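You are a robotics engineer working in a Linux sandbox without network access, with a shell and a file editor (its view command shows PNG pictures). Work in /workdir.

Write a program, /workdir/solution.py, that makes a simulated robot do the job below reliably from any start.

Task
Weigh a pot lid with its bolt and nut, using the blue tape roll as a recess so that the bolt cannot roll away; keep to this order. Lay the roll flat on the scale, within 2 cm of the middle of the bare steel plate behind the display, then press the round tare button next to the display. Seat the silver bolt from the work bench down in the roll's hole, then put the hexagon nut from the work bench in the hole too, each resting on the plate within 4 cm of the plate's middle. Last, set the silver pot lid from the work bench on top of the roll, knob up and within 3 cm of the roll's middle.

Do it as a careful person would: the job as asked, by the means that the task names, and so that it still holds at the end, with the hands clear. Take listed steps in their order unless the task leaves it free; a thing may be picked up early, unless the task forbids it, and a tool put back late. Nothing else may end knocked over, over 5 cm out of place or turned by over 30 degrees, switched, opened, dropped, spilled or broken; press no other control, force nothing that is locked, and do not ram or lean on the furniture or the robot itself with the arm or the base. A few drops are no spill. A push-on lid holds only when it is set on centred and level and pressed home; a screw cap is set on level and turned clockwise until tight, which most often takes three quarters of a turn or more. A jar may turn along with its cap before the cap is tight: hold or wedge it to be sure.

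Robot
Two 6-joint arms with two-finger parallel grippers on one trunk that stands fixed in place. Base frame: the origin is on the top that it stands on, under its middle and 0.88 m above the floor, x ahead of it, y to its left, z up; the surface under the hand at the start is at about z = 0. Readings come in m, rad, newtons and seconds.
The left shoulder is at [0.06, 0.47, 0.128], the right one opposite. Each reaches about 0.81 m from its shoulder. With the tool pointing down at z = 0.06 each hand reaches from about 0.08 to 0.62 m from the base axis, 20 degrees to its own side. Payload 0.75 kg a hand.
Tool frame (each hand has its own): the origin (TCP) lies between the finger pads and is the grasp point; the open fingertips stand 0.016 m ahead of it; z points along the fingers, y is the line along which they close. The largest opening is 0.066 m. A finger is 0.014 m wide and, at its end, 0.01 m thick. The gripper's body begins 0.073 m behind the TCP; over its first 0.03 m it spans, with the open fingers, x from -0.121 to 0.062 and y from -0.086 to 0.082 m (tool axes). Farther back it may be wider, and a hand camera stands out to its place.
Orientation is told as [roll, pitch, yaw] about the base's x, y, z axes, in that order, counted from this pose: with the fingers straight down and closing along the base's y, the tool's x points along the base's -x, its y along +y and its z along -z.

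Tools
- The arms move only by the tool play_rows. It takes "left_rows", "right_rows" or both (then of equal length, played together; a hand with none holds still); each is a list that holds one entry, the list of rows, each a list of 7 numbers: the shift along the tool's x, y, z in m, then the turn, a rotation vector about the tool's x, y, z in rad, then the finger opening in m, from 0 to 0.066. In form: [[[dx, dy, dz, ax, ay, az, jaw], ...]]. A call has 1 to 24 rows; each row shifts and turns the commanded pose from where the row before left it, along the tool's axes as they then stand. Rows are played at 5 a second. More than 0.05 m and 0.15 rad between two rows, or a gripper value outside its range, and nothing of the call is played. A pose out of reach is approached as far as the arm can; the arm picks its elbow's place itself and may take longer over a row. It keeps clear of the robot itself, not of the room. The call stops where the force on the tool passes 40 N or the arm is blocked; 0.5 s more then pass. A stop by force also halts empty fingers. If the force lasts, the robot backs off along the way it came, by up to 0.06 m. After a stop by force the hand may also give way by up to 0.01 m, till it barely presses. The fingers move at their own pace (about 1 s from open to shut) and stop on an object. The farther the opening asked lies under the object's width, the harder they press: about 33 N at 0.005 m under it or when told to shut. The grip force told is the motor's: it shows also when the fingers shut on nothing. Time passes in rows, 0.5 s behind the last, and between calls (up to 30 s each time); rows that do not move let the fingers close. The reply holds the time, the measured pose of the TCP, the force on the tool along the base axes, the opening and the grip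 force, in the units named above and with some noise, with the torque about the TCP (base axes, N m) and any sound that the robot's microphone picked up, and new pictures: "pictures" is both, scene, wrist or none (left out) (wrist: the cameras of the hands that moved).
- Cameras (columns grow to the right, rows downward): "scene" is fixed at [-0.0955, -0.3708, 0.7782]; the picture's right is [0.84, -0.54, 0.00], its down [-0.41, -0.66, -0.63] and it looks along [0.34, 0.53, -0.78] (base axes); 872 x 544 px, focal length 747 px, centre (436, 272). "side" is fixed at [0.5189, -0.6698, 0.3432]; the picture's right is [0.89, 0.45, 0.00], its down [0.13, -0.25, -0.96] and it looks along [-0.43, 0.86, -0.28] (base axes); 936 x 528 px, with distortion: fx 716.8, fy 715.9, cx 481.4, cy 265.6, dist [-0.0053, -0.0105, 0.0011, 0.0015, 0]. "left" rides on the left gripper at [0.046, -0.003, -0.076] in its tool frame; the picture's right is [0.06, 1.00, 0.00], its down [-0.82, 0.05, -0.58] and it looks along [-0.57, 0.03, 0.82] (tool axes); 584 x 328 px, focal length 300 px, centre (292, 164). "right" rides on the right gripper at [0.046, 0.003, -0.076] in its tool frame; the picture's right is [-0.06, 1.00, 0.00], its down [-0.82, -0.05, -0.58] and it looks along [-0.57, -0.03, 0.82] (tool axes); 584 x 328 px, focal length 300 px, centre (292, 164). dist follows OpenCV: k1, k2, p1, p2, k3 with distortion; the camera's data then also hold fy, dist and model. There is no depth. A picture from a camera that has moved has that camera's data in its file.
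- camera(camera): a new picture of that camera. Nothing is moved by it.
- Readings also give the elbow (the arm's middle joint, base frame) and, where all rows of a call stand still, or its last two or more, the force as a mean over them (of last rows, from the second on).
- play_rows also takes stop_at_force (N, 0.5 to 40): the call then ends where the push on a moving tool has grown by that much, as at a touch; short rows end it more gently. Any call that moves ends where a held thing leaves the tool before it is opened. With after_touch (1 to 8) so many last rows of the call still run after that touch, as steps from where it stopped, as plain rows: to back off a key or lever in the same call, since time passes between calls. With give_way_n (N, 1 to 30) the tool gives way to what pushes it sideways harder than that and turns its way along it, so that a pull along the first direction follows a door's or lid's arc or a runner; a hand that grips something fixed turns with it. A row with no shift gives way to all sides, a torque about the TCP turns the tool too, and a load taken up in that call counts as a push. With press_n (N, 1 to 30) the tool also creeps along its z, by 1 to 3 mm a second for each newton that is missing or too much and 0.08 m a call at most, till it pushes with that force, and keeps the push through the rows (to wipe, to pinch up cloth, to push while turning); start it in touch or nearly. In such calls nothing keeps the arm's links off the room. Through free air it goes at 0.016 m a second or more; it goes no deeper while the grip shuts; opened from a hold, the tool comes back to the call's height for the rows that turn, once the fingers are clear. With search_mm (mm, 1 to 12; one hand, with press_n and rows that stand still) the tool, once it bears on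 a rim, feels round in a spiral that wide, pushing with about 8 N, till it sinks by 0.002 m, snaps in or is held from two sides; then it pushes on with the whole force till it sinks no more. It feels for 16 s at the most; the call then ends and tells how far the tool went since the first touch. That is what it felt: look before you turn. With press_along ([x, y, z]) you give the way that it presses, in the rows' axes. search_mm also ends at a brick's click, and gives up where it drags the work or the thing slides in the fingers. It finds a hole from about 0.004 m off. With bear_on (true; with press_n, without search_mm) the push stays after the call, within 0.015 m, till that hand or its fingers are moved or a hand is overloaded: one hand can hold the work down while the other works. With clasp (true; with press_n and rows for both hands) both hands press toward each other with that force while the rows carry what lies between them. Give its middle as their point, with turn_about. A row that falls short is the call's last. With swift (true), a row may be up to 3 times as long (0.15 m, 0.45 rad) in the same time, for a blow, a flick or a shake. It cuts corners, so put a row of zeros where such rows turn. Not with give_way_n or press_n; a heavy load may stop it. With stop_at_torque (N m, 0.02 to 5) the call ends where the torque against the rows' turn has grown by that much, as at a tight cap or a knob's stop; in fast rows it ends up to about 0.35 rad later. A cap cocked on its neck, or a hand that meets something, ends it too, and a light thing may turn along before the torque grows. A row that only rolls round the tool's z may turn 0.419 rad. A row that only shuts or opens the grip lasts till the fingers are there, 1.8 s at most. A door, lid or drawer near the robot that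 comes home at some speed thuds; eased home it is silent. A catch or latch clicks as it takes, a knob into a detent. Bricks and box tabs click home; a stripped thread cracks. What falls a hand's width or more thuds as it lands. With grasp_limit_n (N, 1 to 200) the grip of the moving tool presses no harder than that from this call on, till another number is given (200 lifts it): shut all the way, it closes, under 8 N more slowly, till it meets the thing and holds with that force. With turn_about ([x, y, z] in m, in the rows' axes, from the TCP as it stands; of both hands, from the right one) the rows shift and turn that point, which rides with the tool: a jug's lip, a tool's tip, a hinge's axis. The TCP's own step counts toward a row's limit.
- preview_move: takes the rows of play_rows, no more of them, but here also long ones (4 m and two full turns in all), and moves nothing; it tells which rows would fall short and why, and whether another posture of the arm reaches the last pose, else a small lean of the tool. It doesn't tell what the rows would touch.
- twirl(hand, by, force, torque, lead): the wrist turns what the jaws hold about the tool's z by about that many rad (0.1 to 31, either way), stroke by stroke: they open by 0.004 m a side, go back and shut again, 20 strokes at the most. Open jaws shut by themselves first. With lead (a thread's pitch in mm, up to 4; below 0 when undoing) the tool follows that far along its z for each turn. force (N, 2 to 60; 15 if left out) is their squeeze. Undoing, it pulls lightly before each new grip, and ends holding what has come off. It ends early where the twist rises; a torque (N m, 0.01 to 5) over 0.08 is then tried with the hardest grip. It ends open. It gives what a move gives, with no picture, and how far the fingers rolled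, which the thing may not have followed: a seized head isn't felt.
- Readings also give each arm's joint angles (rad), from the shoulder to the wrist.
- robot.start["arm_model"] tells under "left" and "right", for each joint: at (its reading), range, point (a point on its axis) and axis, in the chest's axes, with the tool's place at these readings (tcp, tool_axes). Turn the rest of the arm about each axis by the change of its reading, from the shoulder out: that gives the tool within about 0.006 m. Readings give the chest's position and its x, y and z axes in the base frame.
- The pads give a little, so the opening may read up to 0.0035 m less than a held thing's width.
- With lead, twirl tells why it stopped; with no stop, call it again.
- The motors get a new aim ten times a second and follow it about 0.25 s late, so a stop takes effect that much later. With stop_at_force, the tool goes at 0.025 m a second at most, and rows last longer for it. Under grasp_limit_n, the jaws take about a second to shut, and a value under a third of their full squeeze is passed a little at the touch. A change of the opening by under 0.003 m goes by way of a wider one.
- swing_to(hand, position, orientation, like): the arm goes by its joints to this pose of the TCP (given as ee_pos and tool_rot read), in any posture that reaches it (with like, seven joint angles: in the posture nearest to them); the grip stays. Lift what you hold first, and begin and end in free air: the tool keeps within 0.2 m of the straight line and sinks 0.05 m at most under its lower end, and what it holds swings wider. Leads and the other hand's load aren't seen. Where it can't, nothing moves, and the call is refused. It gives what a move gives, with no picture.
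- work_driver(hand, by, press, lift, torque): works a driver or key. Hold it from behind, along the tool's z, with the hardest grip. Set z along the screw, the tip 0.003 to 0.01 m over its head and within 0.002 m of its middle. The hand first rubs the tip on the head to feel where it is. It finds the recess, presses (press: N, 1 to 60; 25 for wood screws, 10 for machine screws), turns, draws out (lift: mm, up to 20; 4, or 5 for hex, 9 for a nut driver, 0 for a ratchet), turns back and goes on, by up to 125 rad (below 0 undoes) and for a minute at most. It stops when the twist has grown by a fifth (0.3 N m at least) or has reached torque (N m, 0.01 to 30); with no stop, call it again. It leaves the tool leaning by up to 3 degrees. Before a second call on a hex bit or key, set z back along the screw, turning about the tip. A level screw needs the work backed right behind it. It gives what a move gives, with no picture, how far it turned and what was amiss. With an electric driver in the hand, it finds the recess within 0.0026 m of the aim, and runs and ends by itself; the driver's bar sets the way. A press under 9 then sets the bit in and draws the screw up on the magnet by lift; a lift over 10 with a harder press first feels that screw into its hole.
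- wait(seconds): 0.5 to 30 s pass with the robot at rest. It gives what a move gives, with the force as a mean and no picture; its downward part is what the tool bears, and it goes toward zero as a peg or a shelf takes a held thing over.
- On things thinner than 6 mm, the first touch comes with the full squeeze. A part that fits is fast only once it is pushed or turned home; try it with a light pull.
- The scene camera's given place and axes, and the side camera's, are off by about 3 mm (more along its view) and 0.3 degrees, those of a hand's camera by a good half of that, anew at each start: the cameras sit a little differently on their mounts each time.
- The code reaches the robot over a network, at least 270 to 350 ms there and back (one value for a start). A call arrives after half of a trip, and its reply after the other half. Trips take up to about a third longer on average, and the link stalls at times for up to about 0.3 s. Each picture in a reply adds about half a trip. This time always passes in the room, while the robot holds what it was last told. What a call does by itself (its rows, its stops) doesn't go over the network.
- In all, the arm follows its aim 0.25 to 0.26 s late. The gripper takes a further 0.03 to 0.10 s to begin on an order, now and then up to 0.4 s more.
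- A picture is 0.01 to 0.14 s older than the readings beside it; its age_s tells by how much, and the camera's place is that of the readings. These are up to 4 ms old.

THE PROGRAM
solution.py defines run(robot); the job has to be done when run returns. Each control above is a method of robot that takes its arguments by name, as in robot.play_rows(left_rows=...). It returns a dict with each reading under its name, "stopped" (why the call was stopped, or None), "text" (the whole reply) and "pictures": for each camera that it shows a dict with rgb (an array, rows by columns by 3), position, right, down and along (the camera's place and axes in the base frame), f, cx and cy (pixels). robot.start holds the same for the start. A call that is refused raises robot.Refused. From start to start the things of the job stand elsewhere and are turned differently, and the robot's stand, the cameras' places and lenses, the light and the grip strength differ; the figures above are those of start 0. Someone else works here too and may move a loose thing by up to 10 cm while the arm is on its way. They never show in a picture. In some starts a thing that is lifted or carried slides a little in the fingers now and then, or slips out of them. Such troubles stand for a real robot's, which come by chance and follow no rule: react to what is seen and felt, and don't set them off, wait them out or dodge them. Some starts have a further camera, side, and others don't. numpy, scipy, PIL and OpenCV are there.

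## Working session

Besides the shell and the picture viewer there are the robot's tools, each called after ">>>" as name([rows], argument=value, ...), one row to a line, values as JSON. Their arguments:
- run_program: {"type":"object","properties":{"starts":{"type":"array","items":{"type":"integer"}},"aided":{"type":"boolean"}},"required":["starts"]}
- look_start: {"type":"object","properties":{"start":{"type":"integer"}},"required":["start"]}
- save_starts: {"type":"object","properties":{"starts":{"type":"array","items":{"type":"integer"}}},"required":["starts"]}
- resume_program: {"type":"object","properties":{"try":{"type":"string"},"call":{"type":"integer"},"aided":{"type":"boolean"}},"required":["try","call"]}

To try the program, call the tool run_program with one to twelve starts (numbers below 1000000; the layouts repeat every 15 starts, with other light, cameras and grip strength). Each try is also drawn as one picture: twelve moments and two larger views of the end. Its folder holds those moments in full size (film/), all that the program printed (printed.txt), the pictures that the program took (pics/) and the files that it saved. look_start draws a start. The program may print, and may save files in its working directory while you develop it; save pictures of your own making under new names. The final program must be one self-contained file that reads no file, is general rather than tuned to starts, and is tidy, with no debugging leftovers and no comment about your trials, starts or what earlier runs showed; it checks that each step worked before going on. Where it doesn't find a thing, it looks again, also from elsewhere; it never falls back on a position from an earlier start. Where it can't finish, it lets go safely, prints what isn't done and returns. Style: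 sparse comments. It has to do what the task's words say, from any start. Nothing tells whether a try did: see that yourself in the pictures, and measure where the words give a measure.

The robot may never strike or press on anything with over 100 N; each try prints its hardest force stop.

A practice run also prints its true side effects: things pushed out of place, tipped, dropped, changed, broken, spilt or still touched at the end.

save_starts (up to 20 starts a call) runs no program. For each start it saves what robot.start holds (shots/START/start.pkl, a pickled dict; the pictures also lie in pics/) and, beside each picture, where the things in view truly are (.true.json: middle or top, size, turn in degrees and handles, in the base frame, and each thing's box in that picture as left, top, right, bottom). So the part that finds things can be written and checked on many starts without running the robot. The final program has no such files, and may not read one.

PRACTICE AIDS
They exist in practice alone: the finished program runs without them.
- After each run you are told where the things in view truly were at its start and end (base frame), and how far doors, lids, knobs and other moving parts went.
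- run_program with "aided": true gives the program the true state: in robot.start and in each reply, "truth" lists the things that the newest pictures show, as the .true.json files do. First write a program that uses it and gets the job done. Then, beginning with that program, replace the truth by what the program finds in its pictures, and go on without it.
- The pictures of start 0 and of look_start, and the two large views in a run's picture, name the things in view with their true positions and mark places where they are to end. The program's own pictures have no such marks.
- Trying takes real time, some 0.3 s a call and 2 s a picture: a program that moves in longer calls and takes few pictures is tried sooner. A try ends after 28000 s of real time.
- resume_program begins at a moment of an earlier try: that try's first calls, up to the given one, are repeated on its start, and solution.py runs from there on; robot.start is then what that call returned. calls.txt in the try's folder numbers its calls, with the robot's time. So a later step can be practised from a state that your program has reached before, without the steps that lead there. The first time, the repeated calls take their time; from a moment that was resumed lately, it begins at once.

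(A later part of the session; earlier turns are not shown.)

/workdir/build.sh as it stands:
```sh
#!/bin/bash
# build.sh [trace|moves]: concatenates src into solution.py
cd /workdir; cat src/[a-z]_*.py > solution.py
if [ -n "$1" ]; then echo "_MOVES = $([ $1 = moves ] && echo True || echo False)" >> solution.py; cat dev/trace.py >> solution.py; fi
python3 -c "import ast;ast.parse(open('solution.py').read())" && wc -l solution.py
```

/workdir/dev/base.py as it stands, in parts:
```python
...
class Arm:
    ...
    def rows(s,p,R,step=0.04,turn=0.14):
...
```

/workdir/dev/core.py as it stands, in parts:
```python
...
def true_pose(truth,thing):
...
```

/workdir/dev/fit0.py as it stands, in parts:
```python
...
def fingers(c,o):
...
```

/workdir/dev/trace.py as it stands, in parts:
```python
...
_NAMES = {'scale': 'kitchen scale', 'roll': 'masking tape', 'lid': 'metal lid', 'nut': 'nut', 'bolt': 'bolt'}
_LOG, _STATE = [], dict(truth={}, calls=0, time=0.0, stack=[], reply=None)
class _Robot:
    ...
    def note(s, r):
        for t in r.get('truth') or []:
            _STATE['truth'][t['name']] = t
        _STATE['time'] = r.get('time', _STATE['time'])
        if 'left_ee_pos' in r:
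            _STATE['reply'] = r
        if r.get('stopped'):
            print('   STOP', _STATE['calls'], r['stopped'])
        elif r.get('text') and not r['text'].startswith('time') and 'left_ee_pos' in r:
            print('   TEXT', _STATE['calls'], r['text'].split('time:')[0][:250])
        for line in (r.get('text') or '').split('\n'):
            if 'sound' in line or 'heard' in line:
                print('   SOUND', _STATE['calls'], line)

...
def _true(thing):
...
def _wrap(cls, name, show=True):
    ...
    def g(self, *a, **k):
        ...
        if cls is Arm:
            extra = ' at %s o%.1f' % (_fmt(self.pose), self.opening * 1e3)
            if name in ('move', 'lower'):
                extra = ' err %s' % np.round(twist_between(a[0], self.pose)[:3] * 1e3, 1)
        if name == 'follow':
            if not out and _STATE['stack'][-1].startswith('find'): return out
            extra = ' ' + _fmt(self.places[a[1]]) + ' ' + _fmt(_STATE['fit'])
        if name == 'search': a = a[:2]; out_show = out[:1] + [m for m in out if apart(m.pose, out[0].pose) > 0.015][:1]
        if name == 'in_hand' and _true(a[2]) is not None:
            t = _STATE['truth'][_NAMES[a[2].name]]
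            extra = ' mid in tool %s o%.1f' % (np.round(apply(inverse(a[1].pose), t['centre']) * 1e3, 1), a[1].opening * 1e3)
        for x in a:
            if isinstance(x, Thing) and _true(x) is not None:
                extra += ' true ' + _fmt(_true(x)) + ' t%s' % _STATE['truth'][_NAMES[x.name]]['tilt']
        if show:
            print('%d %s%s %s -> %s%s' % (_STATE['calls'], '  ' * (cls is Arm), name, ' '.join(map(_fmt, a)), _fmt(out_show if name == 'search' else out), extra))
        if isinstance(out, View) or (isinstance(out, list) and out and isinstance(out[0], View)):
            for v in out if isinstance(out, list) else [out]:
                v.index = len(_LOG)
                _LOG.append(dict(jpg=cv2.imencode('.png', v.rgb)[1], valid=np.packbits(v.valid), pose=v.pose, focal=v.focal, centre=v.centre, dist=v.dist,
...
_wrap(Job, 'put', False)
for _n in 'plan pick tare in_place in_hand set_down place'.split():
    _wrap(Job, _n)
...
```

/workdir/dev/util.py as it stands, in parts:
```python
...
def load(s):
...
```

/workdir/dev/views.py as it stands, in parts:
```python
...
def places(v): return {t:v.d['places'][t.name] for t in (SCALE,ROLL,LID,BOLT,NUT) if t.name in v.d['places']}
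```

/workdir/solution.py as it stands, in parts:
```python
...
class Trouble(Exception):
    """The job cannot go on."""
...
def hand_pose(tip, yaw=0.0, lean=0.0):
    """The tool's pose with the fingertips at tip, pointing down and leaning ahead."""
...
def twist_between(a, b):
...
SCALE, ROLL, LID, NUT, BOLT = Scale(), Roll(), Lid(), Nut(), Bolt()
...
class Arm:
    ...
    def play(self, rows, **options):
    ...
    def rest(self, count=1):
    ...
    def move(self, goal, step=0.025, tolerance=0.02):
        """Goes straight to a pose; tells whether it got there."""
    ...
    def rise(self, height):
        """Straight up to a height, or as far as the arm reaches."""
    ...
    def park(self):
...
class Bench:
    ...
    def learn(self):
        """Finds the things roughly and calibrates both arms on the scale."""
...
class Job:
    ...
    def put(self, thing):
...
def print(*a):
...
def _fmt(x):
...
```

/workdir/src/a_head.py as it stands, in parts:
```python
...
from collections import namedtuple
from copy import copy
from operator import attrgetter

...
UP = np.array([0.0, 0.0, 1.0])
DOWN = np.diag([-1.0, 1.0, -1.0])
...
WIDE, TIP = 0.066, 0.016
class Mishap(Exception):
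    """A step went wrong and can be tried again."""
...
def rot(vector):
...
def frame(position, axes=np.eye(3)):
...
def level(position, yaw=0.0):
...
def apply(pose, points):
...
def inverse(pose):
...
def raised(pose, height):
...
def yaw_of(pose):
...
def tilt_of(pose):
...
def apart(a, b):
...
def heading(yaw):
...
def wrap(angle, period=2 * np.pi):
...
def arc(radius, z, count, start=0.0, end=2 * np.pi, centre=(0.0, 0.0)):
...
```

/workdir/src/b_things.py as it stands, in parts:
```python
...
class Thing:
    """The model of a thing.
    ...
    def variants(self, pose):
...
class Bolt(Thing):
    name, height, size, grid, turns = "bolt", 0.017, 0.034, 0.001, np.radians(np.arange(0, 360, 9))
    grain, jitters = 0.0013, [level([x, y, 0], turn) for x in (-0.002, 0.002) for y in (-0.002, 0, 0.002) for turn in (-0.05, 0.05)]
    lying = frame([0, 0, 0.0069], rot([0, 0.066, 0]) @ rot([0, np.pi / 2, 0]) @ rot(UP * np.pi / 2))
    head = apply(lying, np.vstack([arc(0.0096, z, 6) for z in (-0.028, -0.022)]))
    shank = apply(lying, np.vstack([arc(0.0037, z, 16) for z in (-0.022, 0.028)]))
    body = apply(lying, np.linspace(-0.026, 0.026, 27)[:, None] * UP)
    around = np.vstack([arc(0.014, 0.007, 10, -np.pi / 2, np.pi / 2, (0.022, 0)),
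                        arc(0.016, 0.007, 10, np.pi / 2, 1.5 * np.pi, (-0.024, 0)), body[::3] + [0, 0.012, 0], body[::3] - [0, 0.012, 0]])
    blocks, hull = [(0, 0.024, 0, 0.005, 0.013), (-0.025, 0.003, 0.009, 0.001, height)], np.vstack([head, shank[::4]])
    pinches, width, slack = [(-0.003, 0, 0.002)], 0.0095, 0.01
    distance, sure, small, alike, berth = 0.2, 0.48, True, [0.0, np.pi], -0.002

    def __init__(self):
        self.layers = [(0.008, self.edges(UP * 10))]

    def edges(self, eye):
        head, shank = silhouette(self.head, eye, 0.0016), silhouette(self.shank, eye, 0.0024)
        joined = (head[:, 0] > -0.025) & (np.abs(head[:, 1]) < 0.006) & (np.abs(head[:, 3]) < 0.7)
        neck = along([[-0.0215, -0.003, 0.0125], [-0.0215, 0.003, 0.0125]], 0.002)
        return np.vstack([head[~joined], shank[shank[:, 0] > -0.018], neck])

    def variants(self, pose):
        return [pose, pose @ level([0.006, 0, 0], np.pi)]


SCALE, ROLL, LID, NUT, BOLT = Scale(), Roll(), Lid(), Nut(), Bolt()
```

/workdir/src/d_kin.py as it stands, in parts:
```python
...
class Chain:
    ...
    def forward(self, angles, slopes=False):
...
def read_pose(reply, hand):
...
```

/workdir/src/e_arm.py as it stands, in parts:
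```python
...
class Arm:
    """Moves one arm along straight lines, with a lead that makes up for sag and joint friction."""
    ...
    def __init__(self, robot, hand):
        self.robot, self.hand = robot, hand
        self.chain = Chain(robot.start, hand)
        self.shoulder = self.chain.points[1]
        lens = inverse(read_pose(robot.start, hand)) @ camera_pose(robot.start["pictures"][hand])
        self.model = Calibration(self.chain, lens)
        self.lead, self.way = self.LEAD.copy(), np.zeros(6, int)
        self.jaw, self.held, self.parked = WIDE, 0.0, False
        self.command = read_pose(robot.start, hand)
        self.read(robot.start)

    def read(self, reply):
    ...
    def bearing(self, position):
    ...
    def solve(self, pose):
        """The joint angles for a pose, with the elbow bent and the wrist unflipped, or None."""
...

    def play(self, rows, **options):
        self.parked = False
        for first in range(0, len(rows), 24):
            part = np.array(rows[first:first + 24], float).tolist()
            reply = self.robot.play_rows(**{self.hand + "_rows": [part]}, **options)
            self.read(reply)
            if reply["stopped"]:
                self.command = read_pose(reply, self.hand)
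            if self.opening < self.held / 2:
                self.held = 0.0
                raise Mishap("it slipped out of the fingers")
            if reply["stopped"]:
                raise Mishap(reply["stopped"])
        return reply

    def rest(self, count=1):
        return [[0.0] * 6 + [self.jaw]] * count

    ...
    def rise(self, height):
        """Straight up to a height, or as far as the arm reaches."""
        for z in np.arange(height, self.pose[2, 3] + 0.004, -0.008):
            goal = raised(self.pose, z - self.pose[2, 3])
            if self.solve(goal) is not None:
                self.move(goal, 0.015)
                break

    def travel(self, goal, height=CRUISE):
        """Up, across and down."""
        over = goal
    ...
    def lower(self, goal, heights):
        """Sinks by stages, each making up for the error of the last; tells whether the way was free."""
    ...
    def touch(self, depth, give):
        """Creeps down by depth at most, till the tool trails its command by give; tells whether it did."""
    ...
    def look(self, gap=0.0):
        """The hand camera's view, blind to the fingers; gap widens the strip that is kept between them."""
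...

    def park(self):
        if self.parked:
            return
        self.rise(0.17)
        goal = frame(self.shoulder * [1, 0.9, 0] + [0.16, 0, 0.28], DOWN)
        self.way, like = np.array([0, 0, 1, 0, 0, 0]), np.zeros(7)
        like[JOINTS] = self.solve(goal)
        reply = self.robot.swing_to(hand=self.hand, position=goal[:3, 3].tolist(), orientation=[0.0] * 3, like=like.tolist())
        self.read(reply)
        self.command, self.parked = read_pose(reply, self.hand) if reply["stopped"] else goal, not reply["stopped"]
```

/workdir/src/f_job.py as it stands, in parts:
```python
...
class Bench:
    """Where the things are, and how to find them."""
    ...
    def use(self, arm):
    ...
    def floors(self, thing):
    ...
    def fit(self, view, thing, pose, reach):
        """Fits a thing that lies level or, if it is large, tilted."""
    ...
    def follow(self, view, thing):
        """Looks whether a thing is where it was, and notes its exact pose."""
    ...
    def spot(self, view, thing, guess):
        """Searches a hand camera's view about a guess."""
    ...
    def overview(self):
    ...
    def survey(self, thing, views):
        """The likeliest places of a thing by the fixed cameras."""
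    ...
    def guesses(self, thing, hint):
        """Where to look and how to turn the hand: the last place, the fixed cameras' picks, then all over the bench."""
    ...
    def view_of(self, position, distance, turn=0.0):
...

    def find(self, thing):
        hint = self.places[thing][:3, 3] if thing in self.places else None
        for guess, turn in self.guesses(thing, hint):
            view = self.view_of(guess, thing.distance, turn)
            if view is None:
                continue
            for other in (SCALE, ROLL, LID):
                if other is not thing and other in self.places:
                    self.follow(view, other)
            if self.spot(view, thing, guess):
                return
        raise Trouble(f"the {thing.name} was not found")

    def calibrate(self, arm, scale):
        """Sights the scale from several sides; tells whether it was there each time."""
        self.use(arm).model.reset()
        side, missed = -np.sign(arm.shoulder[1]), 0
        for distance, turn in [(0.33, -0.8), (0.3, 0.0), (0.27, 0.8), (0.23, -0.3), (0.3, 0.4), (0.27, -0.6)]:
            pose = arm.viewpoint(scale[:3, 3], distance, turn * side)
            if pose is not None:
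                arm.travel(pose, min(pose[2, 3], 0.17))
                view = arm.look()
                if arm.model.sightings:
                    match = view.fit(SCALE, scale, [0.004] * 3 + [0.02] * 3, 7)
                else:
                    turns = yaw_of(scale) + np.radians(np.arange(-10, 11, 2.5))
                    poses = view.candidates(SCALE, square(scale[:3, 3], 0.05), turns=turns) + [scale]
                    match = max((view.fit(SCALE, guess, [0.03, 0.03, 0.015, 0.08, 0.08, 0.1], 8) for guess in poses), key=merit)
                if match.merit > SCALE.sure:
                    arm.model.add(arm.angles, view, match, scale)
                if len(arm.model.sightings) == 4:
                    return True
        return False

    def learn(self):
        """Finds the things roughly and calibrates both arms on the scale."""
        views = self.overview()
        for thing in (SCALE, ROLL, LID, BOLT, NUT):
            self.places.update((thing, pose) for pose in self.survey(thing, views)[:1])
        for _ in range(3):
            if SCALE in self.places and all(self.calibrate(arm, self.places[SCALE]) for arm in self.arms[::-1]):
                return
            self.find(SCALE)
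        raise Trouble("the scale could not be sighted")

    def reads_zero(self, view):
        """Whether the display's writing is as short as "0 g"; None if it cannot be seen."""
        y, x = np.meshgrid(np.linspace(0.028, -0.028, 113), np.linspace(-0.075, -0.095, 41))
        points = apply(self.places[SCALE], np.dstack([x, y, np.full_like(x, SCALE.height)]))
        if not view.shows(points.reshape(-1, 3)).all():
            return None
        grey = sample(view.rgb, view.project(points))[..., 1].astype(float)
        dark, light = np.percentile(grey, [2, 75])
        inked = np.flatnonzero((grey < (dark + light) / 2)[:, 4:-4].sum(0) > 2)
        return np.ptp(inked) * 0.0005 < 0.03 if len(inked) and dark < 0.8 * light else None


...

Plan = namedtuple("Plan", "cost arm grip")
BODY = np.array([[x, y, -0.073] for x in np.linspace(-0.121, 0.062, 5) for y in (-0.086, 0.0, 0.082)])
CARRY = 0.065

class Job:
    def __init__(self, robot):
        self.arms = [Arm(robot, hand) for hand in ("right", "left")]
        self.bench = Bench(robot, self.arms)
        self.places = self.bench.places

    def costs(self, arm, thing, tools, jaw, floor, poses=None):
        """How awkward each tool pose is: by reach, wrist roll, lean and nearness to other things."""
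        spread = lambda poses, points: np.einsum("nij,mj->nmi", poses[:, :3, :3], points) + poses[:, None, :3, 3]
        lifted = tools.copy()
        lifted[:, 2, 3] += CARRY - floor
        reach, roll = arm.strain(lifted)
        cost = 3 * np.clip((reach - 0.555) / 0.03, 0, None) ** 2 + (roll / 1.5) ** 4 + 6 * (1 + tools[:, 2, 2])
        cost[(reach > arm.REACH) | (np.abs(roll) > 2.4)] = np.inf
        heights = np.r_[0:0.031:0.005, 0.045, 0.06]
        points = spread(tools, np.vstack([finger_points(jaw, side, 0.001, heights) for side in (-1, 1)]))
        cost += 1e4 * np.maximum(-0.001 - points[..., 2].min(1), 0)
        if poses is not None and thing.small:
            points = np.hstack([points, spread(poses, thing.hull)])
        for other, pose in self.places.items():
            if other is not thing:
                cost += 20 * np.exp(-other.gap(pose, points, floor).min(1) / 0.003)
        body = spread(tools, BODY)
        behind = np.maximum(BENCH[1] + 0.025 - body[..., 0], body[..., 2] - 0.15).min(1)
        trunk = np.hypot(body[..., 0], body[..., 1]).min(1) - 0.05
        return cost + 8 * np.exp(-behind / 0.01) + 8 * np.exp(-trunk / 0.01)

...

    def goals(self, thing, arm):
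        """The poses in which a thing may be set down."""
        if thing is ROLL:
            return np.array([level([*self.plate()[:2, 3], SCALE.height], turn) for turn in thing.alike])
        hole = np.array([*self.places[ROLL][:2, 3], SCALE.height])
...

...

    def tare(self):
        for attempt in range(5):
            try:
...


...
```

View /tmp/a.png

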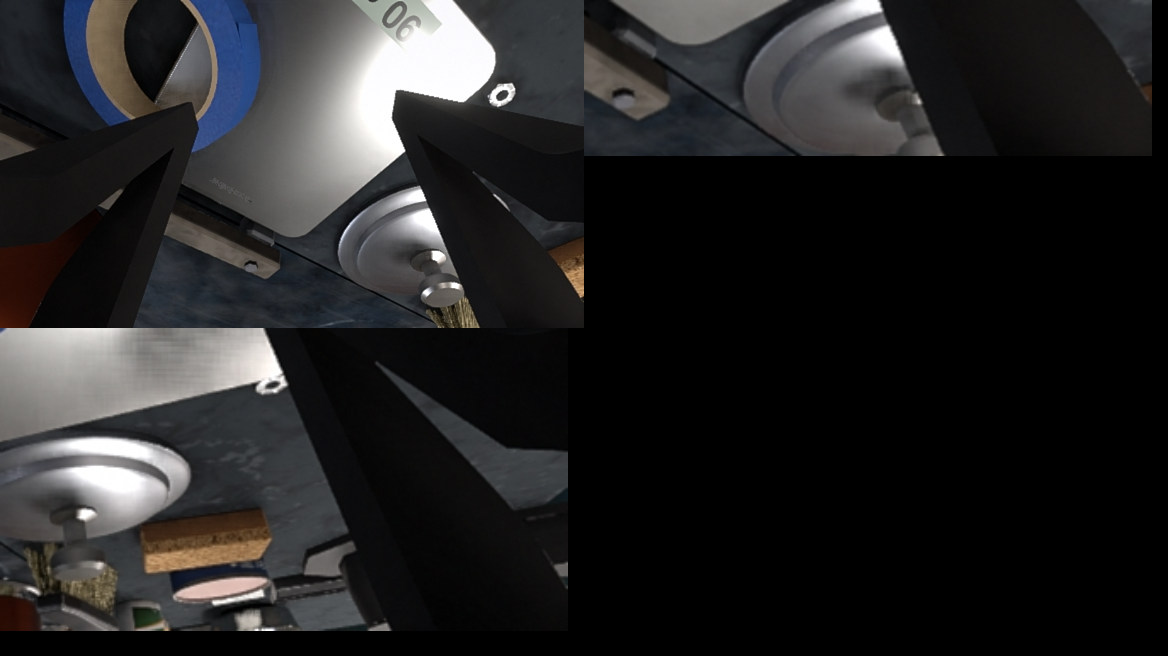

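```bash
cd /workdir && ./build.sh moves
cat >> solution.py <<'E'

def _run(robot):
    job = Job(robot)
    job.bench.learn()
    n=[0]; f=job.pick
    def pick(t):
        n[0]+=1
        if n[0]>3: raise Trouble('enough')
        return f(t)
    job.pick=pick
    job.put(ROLL)
E
```

```text
1198 solution.py
```

>>> run_program(starts=[1], aided=true)

```text
start 1: the program ran to its end; ended at 106 s after 50 calls; force stops 0; side effects: none; picture: runs/009_start1/film.png
truly, at the start (base frame, m): masking tape middle [0.332, -0.29, 0.013], turned -119.0 degrees; kitchen scale pan top [0.323, -0.081, 0.018], turned -90.0 degrees; kitchen scale tare button middle [0.219, -0.136, 0.019], slid to -0.0 (shut 0.0, open 0.002); bolt middle [0.182, -0.258, 0.009], turned 148.0 degrees; nut middle [0.208, 0.027, 0.004], turned 74.0 degrees; metal lid middle [0.35, 0.12, 0.031], turned -90.0 degrees; kitchen scale middle [0.305, -0.081, 0.009], turned -90.0 degrees; copper drum middle [0.588, -0.239, 0.072], turned -70.0 degrees; sanding block middle [0.27, 0.27, 0.015], turned -10.0 degrees; copper drum middle [0.62, -0.558, 0.072], turned -20.0 degrees; hand brush middle [0.4, 0.37, 0.039], turned -87.0 degrees
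truly, at the end (base frame, m): masking tape middle [0.318, -0.08, 0.031], turned -120.0 degrees; kitchen scale pan top [0.323, -0.081, 0.018], turned -90.0 degrees; kitchen scale tare button middle [0.219, -0.136, 0.019], slid to -0.0 (shut 0.0, open 0.002); bolt middle [0.182, -0.258, 0.009], turned 148.0 degrees; nut middle [0.208, 0.027, 0.004], turned 74.0 degrees; metal lid middle [0.35, 0.12, 0.031], turned -90.0 degrees; kitchen scale middle [0.305, -0.081, 0.009], turned -90.0 degrees; degreaser bottle trigger middle [0.375, 0.609, 0.18], turned to -0.0 degrees (shut 0.0, open 20.0); polish tin middle [0.265, 0.42, 0.014], turned -80.0 degrees; degreaser bottle middle [0.385, 0.58, 0.112], turned -70.0 degrees; hand brush middle [0.4, 0.37, 0.039], turned -87.0 degrees; sanding block middle [0.27, 0.27, 0.015], turned -10.0 degrees; copper drum middle [0.588, -0.239, 0.072], turned -70.0 degrees; index card middle [0.25, 0.6, 0.001], turned -86.0 degrees; ink pad middle [0.143, 0.625, 0.008], turned 0.0 degrees; pot handle middle [0.046, 0.653, 0.008], turned -81.0 degrees
truly, parts that move: kitchen scale tare button slides from 0 (shut) to 2 (open) mm: -0 at the start, -0 to -0 on the way, -0 at the end; degreaser bottle trigger turns from 0 (shut) to 20 (open) degrees: -0 at the start, -0 to -0 on the way, -0 at the end
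END calls 50 time 106 real 173
```

```bash
cd /workdir && ./build.sh moves
cat >> solution.py <<'E'

def _run(robot):
    print('S', robot.start['text'][:700])
    job = Job(robot)
    arm = job.arms[0]
    arm.jaw = 0.0
    print('P', _fmt(arm.pose))
    try:
        print('V', robot.preview_move(right_rows=[[[0,0,0,0,0,0,0.0]]]))
    except Exception as e: print('E', e)
    arm.play(arm.rest(2)); print('P', _fmt(arm.pose))
    def test():
        for z in (0.14,0.10,0.09):
            arm.lead = arm.LEAD.copy()
            g = hand_pose(np.array([0.27,-0.17,z]), 1.3)
            arm.move(g); print('P', np.round(twist_between(g, arm.pose)*1e3,1), np.round(twist_between(arm.command, arm.pose)*1e3,1))
    arm.rise(0.15)
    test()
    arm.park()
    test()
E
```

```text
1198 solution.py
```

>>> resume_program(try="006_start1", call=35)

```text
start 1: the program ran to its end; ended at 105 s after 15 calls; force stops 0; side effects: none; picture: runs/010_start1/film.png
truly, at the start (base frame, m): masking tape middle [0.332, -0.29, 0.013], turned -119.0 degrees; kitchen scale pan top [0.323, -0.081, 0.018], turned -90.0 degrees; kitchen scale tare button middle [0.219, -0.136, 0.019], slid to -0.0 (shut 0.0, open 0.002); bolt middle [0.182, -0.258, 0.009], turned 148.0 degrees; nut middle [0.208, 0.027, 0.004], turned 74.0 degrees; metal lid middle [0.35, 0.12, 0.031], turned -90.0 degrees; kitchen scale middle [0.305, -0.081, 0.009], turned -90.0 degrees; copper drum middle [0.588, -0.239, 0.072], turned -70.0 degrees; sanding block middle [0.27, 0.27, 0.015], turned -10.0 degrees; copper drum middle [0.62, -0.558, 0.072], turned -20.0 degrees; hand brush middle [0.4, 0.37, 0.039], turned -87.0 degrees
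truly, at the end (base frame, m): masking tape middle [0.322, -0.171, 0.03], turned -124.0 degrees; kitchen scale pan top [0.323, -0.081, 0.018], turned -90.0 degrees; kitchen scale tare button middle [0.219, -0.136, 0.019], slid to -0.0 (shut 0.0, open 0.002); bolt middle [0.182, -0.258, 0.009], turned 148.0 degrees; nut middle [0.208, 0.027, 0.004], turned 74.0 degrees; metal lid middle [0.35, 0.12, 0.031], turned -90.0 degrees; kitchen scale middle [0.305, -0.081, 0.009], turned -90.0 degrees; degreaser bottle trigger middle [0.375, 0.609, 0.18], turned to -0.0 degrees (shut 0.0, open 20.0); polish tin middle [0.265, 0.42, 0.014], turned -80.0 degrees; degreaser bottle middle [0.385, 0.58, 0.112], turned -70.0 degrees; hand brush middle [0.4, 0.37, 0.039], turned -87.0 degrees; sanding block middle [0.27, 0.27, 0.015], turned -10.0 degrees; copper drum middle [0.588, -0.239, 0.072], turned -70.0 degrees; index card middle [0.25, 0.6, 0.001], turned -86.0 degrees; ink pad middle [0.143, 0.625, 0.008], turned 0.0 degrees; pot handle middle [0.046, 0.653, 0.008], turned -81.0 degrees
truly, parts that move: kitchen scale tare button slides from 0 (shut) to 2 (open) mm: -0 at the start, -0 to -0 on the way, -0 at the end; degreaser bottle trigger turns from 0 (shut) to 20 (open) degrees: -0 at the start, -0 to -0 on the way, -0 at the end
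S time: 84.9
left_ee_pos: [0.2206, 0.4231, 0.2771]
left_tool_rot: [0.005, 0.011, 0.0]
left_contact_force: [0.4, -1.7, 1.1]
left_ft_torque: [0.03, -0.1, 0.04]
left_opening: 0.0661
left_grip_force: 0.1
left_joint angles: [0.286, -0.607, 0.0, 1.948, -0.002, 1.813, 0.284]
left_elbow: [-0.0584, 0.5042, 0.4114]
right_ee_pos: [0.2738, -0.068, 0.0787]
right_tool_rot: [-0.012, -0.012, 1.349]
right_contact_force: [5.8, 11.5, 1.6]
right_ft_torque: [-0.24, 0.16, -0.04]
right_opening: 0.0
right_grip_force: 18.7
right_joint angles: [1.086, 0.396, 0.0, 1.527, -0.009, 1.204, -0.26]
right_elbow: [0.1416, -0.3171, 0.3831]
right joints allow a turn about the tool's z of: [3.316, -2.793]
chest position: [-0.0001,
P [273.8 -68.0 78.7 y77 lean1]
V {'stopped': None, 'text': 'every row is in reach', 'every row is in reach': '', 'pictures': {}}
P [273.7 -69.4 77.9 y77 lean1]
P [-2.6 -0.4  6.9 16.5 -7.7 -1. ] [ -1.9   0.5  -3.3 -12.1   6.5  -0.9]
P [ -0.3  -0.7   7.8  19.7 -14.8  -1.1] [ -1.6   0.6   8.5  21.2 -10.1  -3.8]
P [ -0.5  -0.3   7.9  21.7 -15.4  -1.1] [ -1.8   1.    8.6  23.  -10.7  -4. ]
P [ 1.2 -1.1 -0.1 -3.3 -4.3  4. ] [ -1.3  -4.6  -4.3 -15.7  10.3  -3.2]
P [-2.3  2.   1.7 -3.9  1.1 -3. ] [-0.6  1.2  2.4 -7.8 -1.8 -0.2]
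P [-1.3  2.9  0.5 -3.9  1.1 -3. ] [-1.1  3.2  1.2 -7.8 -1.8 -2.1]
END calls 11 time 105 real 29
```

```bash
cd /workdir
python3 - <<'E'
s=open('src/e_arm.py').read()
s=s.replace("self.jaw, self.held, self.parked = WIDE, 0.0, False","self.jaw, self.held, self.parked, self.adrift = WIDE, 0.0, False, False")
old=s[s.index("    def play(self"):s.index("    def rest(")]
new='''    def heed(self, reply):
        self.read(reply)
        self.parked = False
        if reply["stopped"]:
            self.command, self.adrift = read_pose(reply, self.hand), True
        if self.opening < self.held / 2:
            self.held = 0.0
            raise Mishap("it slipped out of the fingers")
        if reply["stopped"]:
            raise Mishap(reply["stopped"])
        return reply

    def play(self, rows, **options):
        parts = [np.array(rows[first:first + 24], float).tolist() for first in range(0, len(rows), 24)]
        return [self.heed(self.robot.play_rows(**{self.hand + "_rows": [part]}, **options)) for part in parts][-1]

    def swing(self, angles):
        """Goes by the joints; this also makes the commanded pose known again after a stop."""
        goal = self.chain.forward(angles)
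        turn = Rotation.from_matrix(goal[:3, :3] @ DOWN).as_euler("xyz")
        self.heed(self.robot.swing_to(hand=self.hand, position=goal[:3, 3].tolist(), orientation=turn.tolist(),
                                      like=np.insert(angles, 2, 0).tolist()))
        self.command, self.adrift = goal, False

'''
s=s.replace(old,new)
s=s.replace('''                self.move(goal, 0.015)
                break
''','''                self.move(goal, 0.015)
                break
        if self.adrift:
            self.swing(self.angles)
''')
old=s[s.index("    def park(self"):]
new='''    def park(self):
        if not self.parked:
            self.rise(0.17)
            self.swing(self.solve(frame(self.shoulder * [1, 0.9, 0] + [0.16, 0, 0.28], DOWN)))
            self.way, self.parked = np.array([0, 0, 1, 0, 0, 0]), True
'''
s=s.replace(old,new)
open('src/e_arm.py','w').write(s)

s=open('src/f_job.py').read()
old=s[s.index("    def find(self"):s.index("    def calibrate(")]
new='''    def find(self, thing):
        """Locates a thing with a hand camera and returns the view that shows it."""
        hint = self.places[thing][:3, 3] if thing in self.places else None
        for guess, turn in self.guesses(thing, hint):
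            view = self.view_of(guess, thing.distance, turn)
            if view is None:
                continue
            for other in (SCALE, ROLL, LID):
                if other is not thing and other in self.places:
                    self.follow(view, other)
            if self.spot(view, thing, guess):
                return view
        raise Trouble(f"the {thing.name} was not found")

'''
s=s.replace(old,new)
s=s.replace("side, missed = -np.sign(arm.shoulder[1]), 0","side = -np.sign(arm.shoulder[1])")
old=s[s.index("    def learn(self"):s.index("    def reads_zero(")]
new='''    def learn(self):
        """Calibrates both arms on the scale, which must stay put meanwhile, and finds the things roughly."""
        views = self.overview()
        for attempt in range(4):
            self.places.clear()
            self.places.update((SCALE, pose) for pose in self.survey(SCALE, views)[:1])
            if SCALE not in self.places or attempt > 1:
                self.find(SCALE)
            scale = self.places[SCALE]
            sighted = all(self.calibrate(arm, scale) for arm in self.arms[::-1])
            earlier, views = views, self.overview()
            before, after = (max((self.fit(view, SCALE, scale, 3) for view in seen), key=merit) for seen in (earlier, views))
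            if sighted and after.merit > 0.7 * before.merit:
                for thing in (ROLL, LID, BOLT, NUT):
                    self.places.update((thing, pose) for pose in self.survey(thing, views)[:1])
                return
        raise Trouble("the scale could not be sighted")

'''
s=s.replace(old,new)

old=s[s.index("class Job:"):s.index("    def costs(")]
new='''class Job:
    def __init__(self, robot):
        self.arms = [Arm(robot, hand) for hand in ("right", "left")]
        self.bench = Bench(robot, self.arms)
        self.places, self.homes, self.failed, self.load = self.bench.places, {}, [], None

'''
s=s.replace(old,new)
s=s.replace('''Plan = namedtuple("Plan", "cost arm grip")''','''# The grip is the tool's pose in the thing's frame.
Hold = namedtuple("Hold", "arm thing grip")''')

old=s[s.index("    def goals("):s.index("    def tare(")]
new='''    def goals(self, thing, arm, back):
        """The poses in which a thing may be set down: for the job, or back where it came from."""
        if back:
            return np.array([self.homes[thing] @ level(0, turn) for turn in thing.alike])
        if thing is ROLL:
            return np.array([level([*self.plate()[:2, 3], SCALE.height], turn) for turn in thing.alike])
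        hole = np.array([*self.places[ROLL][:2, 3], SCALE.height])
        if thing is LID:
            return np.array([level(hole + UP * (ROLL.height - LID.hollow), turn) for turn in thing.alike])
        if thing is BOLT:
            # Across the other arm's way and a little towards it, to leave room for the nut.
            way = next(other for other in self.arms if other is not arm).bearing(hole)
            return np.array([level(hole - 0.008 * heading(way), way + turn) @ frame([0.001, 0, 0]) for turn in (-np.pi / 2, np.pi / 2)])
        spots = np.vstack([arc(radius, 0, count)[:-1] for radius, count in ((0.007, 8), (0.011, 16), (0.015, 24), (0.019, 24))])
        return np.array([level(hole + spot, turn) for spot in spots for turn in Thing.alike])

    def placing(self, hold, back=False):
        """The cost and the pose of the best way to set down a thing held so."""
        arm, thing, grip = hold
        poses = self.goals(thing, arm, back)
        costs = self.costs(arm, thing, poses @ grip, thing.width + 0.007, poses[0, 2, 3], poses)
        return costs.min(), poses[costs.argmin()]

    def plan(self, thing, back):
        """The best arm and grip for both taking and placing; grasps that have failed are avoided."""
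        pose, least, best = self.places[thing], np.inf, None
        for arm, pinch, lean in product(self.arms, thing.pinches, np.radians([0, 8, 16, 24] + [-8] * (thing is BOLT))):
            tip = pinch + UP * 0.005 * abs(lean)
            grips = np.array([hand_pose(tip if thing is BOLT else rot(UP * turn) @ tip, turn, lean) for turn in thing.alike])
            costs = self.costs(arm, thing, pose @ grips, thing.width + 2 * thing.slack, pose[2, 3]) + 100 * abs(pinch[0] - thing.pinches[0][0])
            for tool in self.failed:
                costs += 3 * np.exp(-(((pose @ grips - tool) * [2, 2, 2, 60]) ** 2).sum((1, 2)))
            for index in np.argsort(costs)[:2 if thing is BOLT else 1]:
                if costs[index] < least and arm.solve(pose @ grips[index]) is not None:
                    hold = Hold(arm, thing, grips[index])
                    cost = costs[index] + self.placing(hold, back)[0]
                    least, best = (cost, hold) if cost < least else (least, best)
        if best is None:
            raise Trouble(f"the {thing.name} is out of reach")
        return best

    def settle(self, thing):
        """Puts a thing's noted pose level on its floor, unless it is clearly tilted or raised."""
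        pose = self.places[thing]
        floor = min(self.bench.floors(thing), key=lambda z: abs(z - pose[2, 3]))
        if tilt_of(pose) < 0.06 and abs(floor - pose[2, 3]) < 0.005:
            self.places[thing] = level([*pose[:2, 3], floor], yaw_of(pose))
        return self.places[thing]

    def pick(self, thing, back):
        planned = self.settle(thing)
        arm, _, grip = self.plan(thing, back)
        self.bench.use(arm).travel(raised(planned @ grip, 0.05))
        arm.grip(WIDE)
        if not self.bench.follow(arm.look(), thing):
            raise Mishap("it is no longer there")
        pose = self.settle(thing)
        if abs(wrap(yaw_of(pose) - yaw_of(planned))) > 2:
            grip = thing.variants(np.eye(4))[1] @ grip
        self.failed.append(pose @ grip)
        arm.grip(thing.width + 2 * thing.slack)
        if not arm.lower(pose @ grip, [0.03, 0.015, 0.006, 0.0]) and arm.pose[2, 3] > (pose @ grip)[2, 3] + thing.height / 2:
            raise Mishap("the fingers met something")
        arm.grip(0.0)
        if not thing.width - 0.006 < arm.opening < thing.width + 0.005:
            raise Mishap("the grasp missed")
        self.failed.pop()
        self.homes.setdefault(thing, pose)
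        off = (inverse(pose) @ arm.pose - grip)[:3, 3]
        arm.held, self.load = arm.opening, Hold(arm, thing, frame(off - (off @ grip[:3, 1]) * grip[:3, 1]) @ grip)

    def bolt_grip(self, view):
        """The grip on the bolt as it is now: it may have slid along the fingers."""
        arm, _, grip = self.load
        shifts = [frame([x, 0, 0], rot([0, pitch, 0])) for x in (0, -0.005, 0.005) for pitch in (0, -0.25, 0.25)]
        matches = [view.fit(BOLT, arm.pose @ shift @ inverse(grip), [0.003] * 3 + [0.1] * 3, 6) for shift in shifts]
        match = max(matches, key=attrgetter("score"))
        slid = (inverse(match.pose) @ arm.pose - grip)[0, 3]
        return frame([slid, 0, 0]) @ grip if match.score > BOLT.sure else grip

    def carry(self, back):
        """Lifts the load and brings it over its goal."""
        arm, thing, grip = self.load
        height = max(CARRY, self.places[thing][2, 3] + 0.025) + grip[2, 3]
        goal = self.placing(self.load, back)[1]
        arm.rise(height)
        arm.travel(raised(goal @ grip, CARRY - goal[2, 3]), height)
        return goal

    def set_down(self, goal):
        """Lowers the load till it is borne; tells whether that was at about the right height."""
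        arm, thing, grip = self.load
        borne = not arm.lower(goal @ grip, [0.034, 0.022, 0.013, 0.005]) or arm.touch(0.014, 0.0025)
        return borne and arm.pose[2, 3] - (goal @ grip)[2, 3] < (0.005 if thing.small else 0.018)

    def release(self):
        """Opens the fingers, notes where the load has been left, and lifts the hand clear."""
        (arm, thing, grip), self.load = self.load, None
        self.places[thing] = arm.pose @ inverse(grip)
        arm.grip(arm.opening + (0.009 if thing.small else 0.02))
        arm.rise(max(arm.CRUISE, arm.pose[2, 3] + 0.05))

    def place(self):
        arm, thing, _ = self.load
        for _ in range(3):
            goal = self.carry(False)
            if thing.small:
                view = arm.look(0.006)
                if not self.bench.follow(view, ROLL):
                    raise Mishap("the roll is no longer there")
                if thing is BOLT:
                    self.load = self.load._replace(grip=self.bolt_grip(view))
                goal = self.placing(self.load)[1]
            if self.set_down(goal):
                return self.release()
        raise Mishap("it does not come to rest in its place")

    def back_off(self):
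        """Takes back to the bench what is still held, and lifts the hands clear."""
        if self.load:
            arm, thing, grip = self.load
            for step in (lambda: self.set_down(self.carry(True)), lambda: arm.touch(0.15, 0.004)):
                with suppress(Mishap):
                    if arm.held and step():
                        break
            self.release()
        for arm in self.arms:
            if not arm.parked:
                arm.grip(max(arm.opening + 0.009, arm.jaw))
                arm.rise(arm.CRUISE)

    def in_place(self, thing):
        pose, plate = self.places[thing], self.plate()
        over = pose[2, 3] - SCALE.height
        if thing is ROLL:
            return apart(pose, plate) < 0.013 and abs(over) < 0.005 and tilt_of(pose) < 0.08
        if thing is LID:
            return apart(pose, self.places[ROLL]) < 0.02 and 0.002 < over < 0.02 and tilt_of(pose) < 0.12
        inside = np.linalg.norm((apply(pose, thing.hull) - self.places[ROLL][:3, 3])[:, :2], axis=1).max() < ROLL.hole + 0.004
        return inside and apart(pose, plate) < 0.036 and abs(over) < 0.006

    def put(self, thing):
        for attempt in range(10):
            try:
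                view = self.bench.find(thing)
                covering = thing is LID and apart(self.places[LID], self.places[ROLL]) < 0.125
                for base in (SCALE, ROLL)[:1 if thing is ROLL or covering else 2] * (attempt > 0):
                    if not self.bench.follow(view, base):
                        self.bench.find(base)
                if self.in_place(thing):
                    self.bench.seated += [thing] * thing.small
                    return
                if attempt < 9:
                    self.pick(thing, covering)
                    self.back_off() if covering else self.place()
            except Mishap as mishap:
                print(f"{thing.name}: {mishap}")
                self.back_off()
        raise Trouble(f"the {thing.name} could not be put in its place")

'''
s=s.replace(old,new)
open('src/f_job.py','w').write(s)
s=open('src/a_head.py').read()
s=s.replace("from copy import copy\n","from contextlib import suppress\nfrom copy import copy\nfrom itertools import product\n")
open('src/a_head.py','w').write(s)
s=open('src/b_things.py').read()
s=s.replace("pinches, width, slack = [(-0.003, 0, 0.002)], 0.0095, 0.01","pinches, width, slack = [(-0.003, 0, 0.002), (-0.011, 0, 0.002), (0.007, 0, 0.002)], 0.0095, 0.01")
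open('src/b_things.py','w').write(s)

s=open('dev/trace.py').read()
s=s.replace("'plan pick tare in_place in_hand set_down place'","'plan pick tare in_place bolt_grip set_down place back_off release'")
old=s[s.index("        if name == 'in_hand'"):s.index("        for x in a:")]
new='''        if name in ('bolt_grip', 'set_down', 'pick') and self.load and _true(self.load.thing) is not None:
            t = _STATE['truth'][_NAMES[self.load.thing.name]]
            extra = ' grip %s o%.1f' % (_fmt(self.load.grip), self.load.arm.opening * 1e3)
'''
s=s.replace(old,new)
s=s.replace("""        for t in r.get('truth') or []:
""","""        for t in r.get('truth') or []:
            o = _STATE['truth'].get(t['name'])
            if o and 'centre' in t and t['name'] != 'copper drum' and np.linalg.norm(np.subtract(o['centre'], t['centre'])) > 0.012:
                print('   MOVED', _STATE['calls'], t['name'], o['centre'], '->', t['centre'], 'tilt', t.get('tilt'))
""")
open('dev/trace.py','w').write(s)
E
./build.sh trace; cd dev; python3 - <<'E'
from core import *
d,T=load(1)
class R: start=d
job=Job(R)
for t in (SCALE,ROLL,LID,BOLT,NUT): job.places[t]=true_pose(list(T.values()),t)
t0=time.time()
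h=job.plan(ROLL,False); print(h.arm.hand,h.grip.round(3),time.time()-t0)
job.failed.append(job.places[ROLL]@h.grip)
h=job.plan(ROLL,False); print(h.arm.hand,h.grip.round(3),time.time()-t0)
job.places[ROLL]=job.plate()
for t in (BOLT,NUT,LID):
    for k in range(3):
        h=job.plan(t,False); print(t.name,h.arm.hand,h.grip[:3,3].round(3),np.degrees([yaw_of(h.grip),np.pi-tilt_of(h.grip)]).round(),time.time()-t0)
        job.failed.append(job.places[t]@h.grip)
E
```

```text
1244 solution.py
right [[ 0.966  0.259  0.     0.012]
 [ 0.259 -0.966  0.    -0.045]
 [ 0.     0.    -1.     0.021]
 [ 0.     0.     0.     1.   ]] 0.021979570388793945
right [[ 0.957 -0.259 -0.134 -0.01 ]
 [-0.256 -0.966  0.036 -0.046]
 [-0.139  0.    -0.99   0.022]
 [ 0.     0.     0.     1.   ]] 0.04875802993774414
bolt right [-0.001 -0.     0.019] [-0.  8.] 0.10112667083740234
bolt right [-0.003  0.     0.018] [180.   0.] 0.16428375244140625
bolt right [-0.001 -0.     0.019] [-0.  8.] 0.22665834426879883
nut left [ 0.007 -0.     0.019] [-0. 24.] 0.6221969127655029
nut left [0.003 0.006 0.019] [60. 24.] 1.000864028930664
nut left [ 0.007 -0.     0.019] [-0. 24.] 1.323678731918335
lid left [-0.007  0.     0.057] [180.  24.] 1.341226577758789
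lid left [-0.    -0.007  0.057] [-90.  24.] 1.3584132194519043
lid left [-0.005 -0.005  0.057] [-135.   24.] 1.3745448589324951
```

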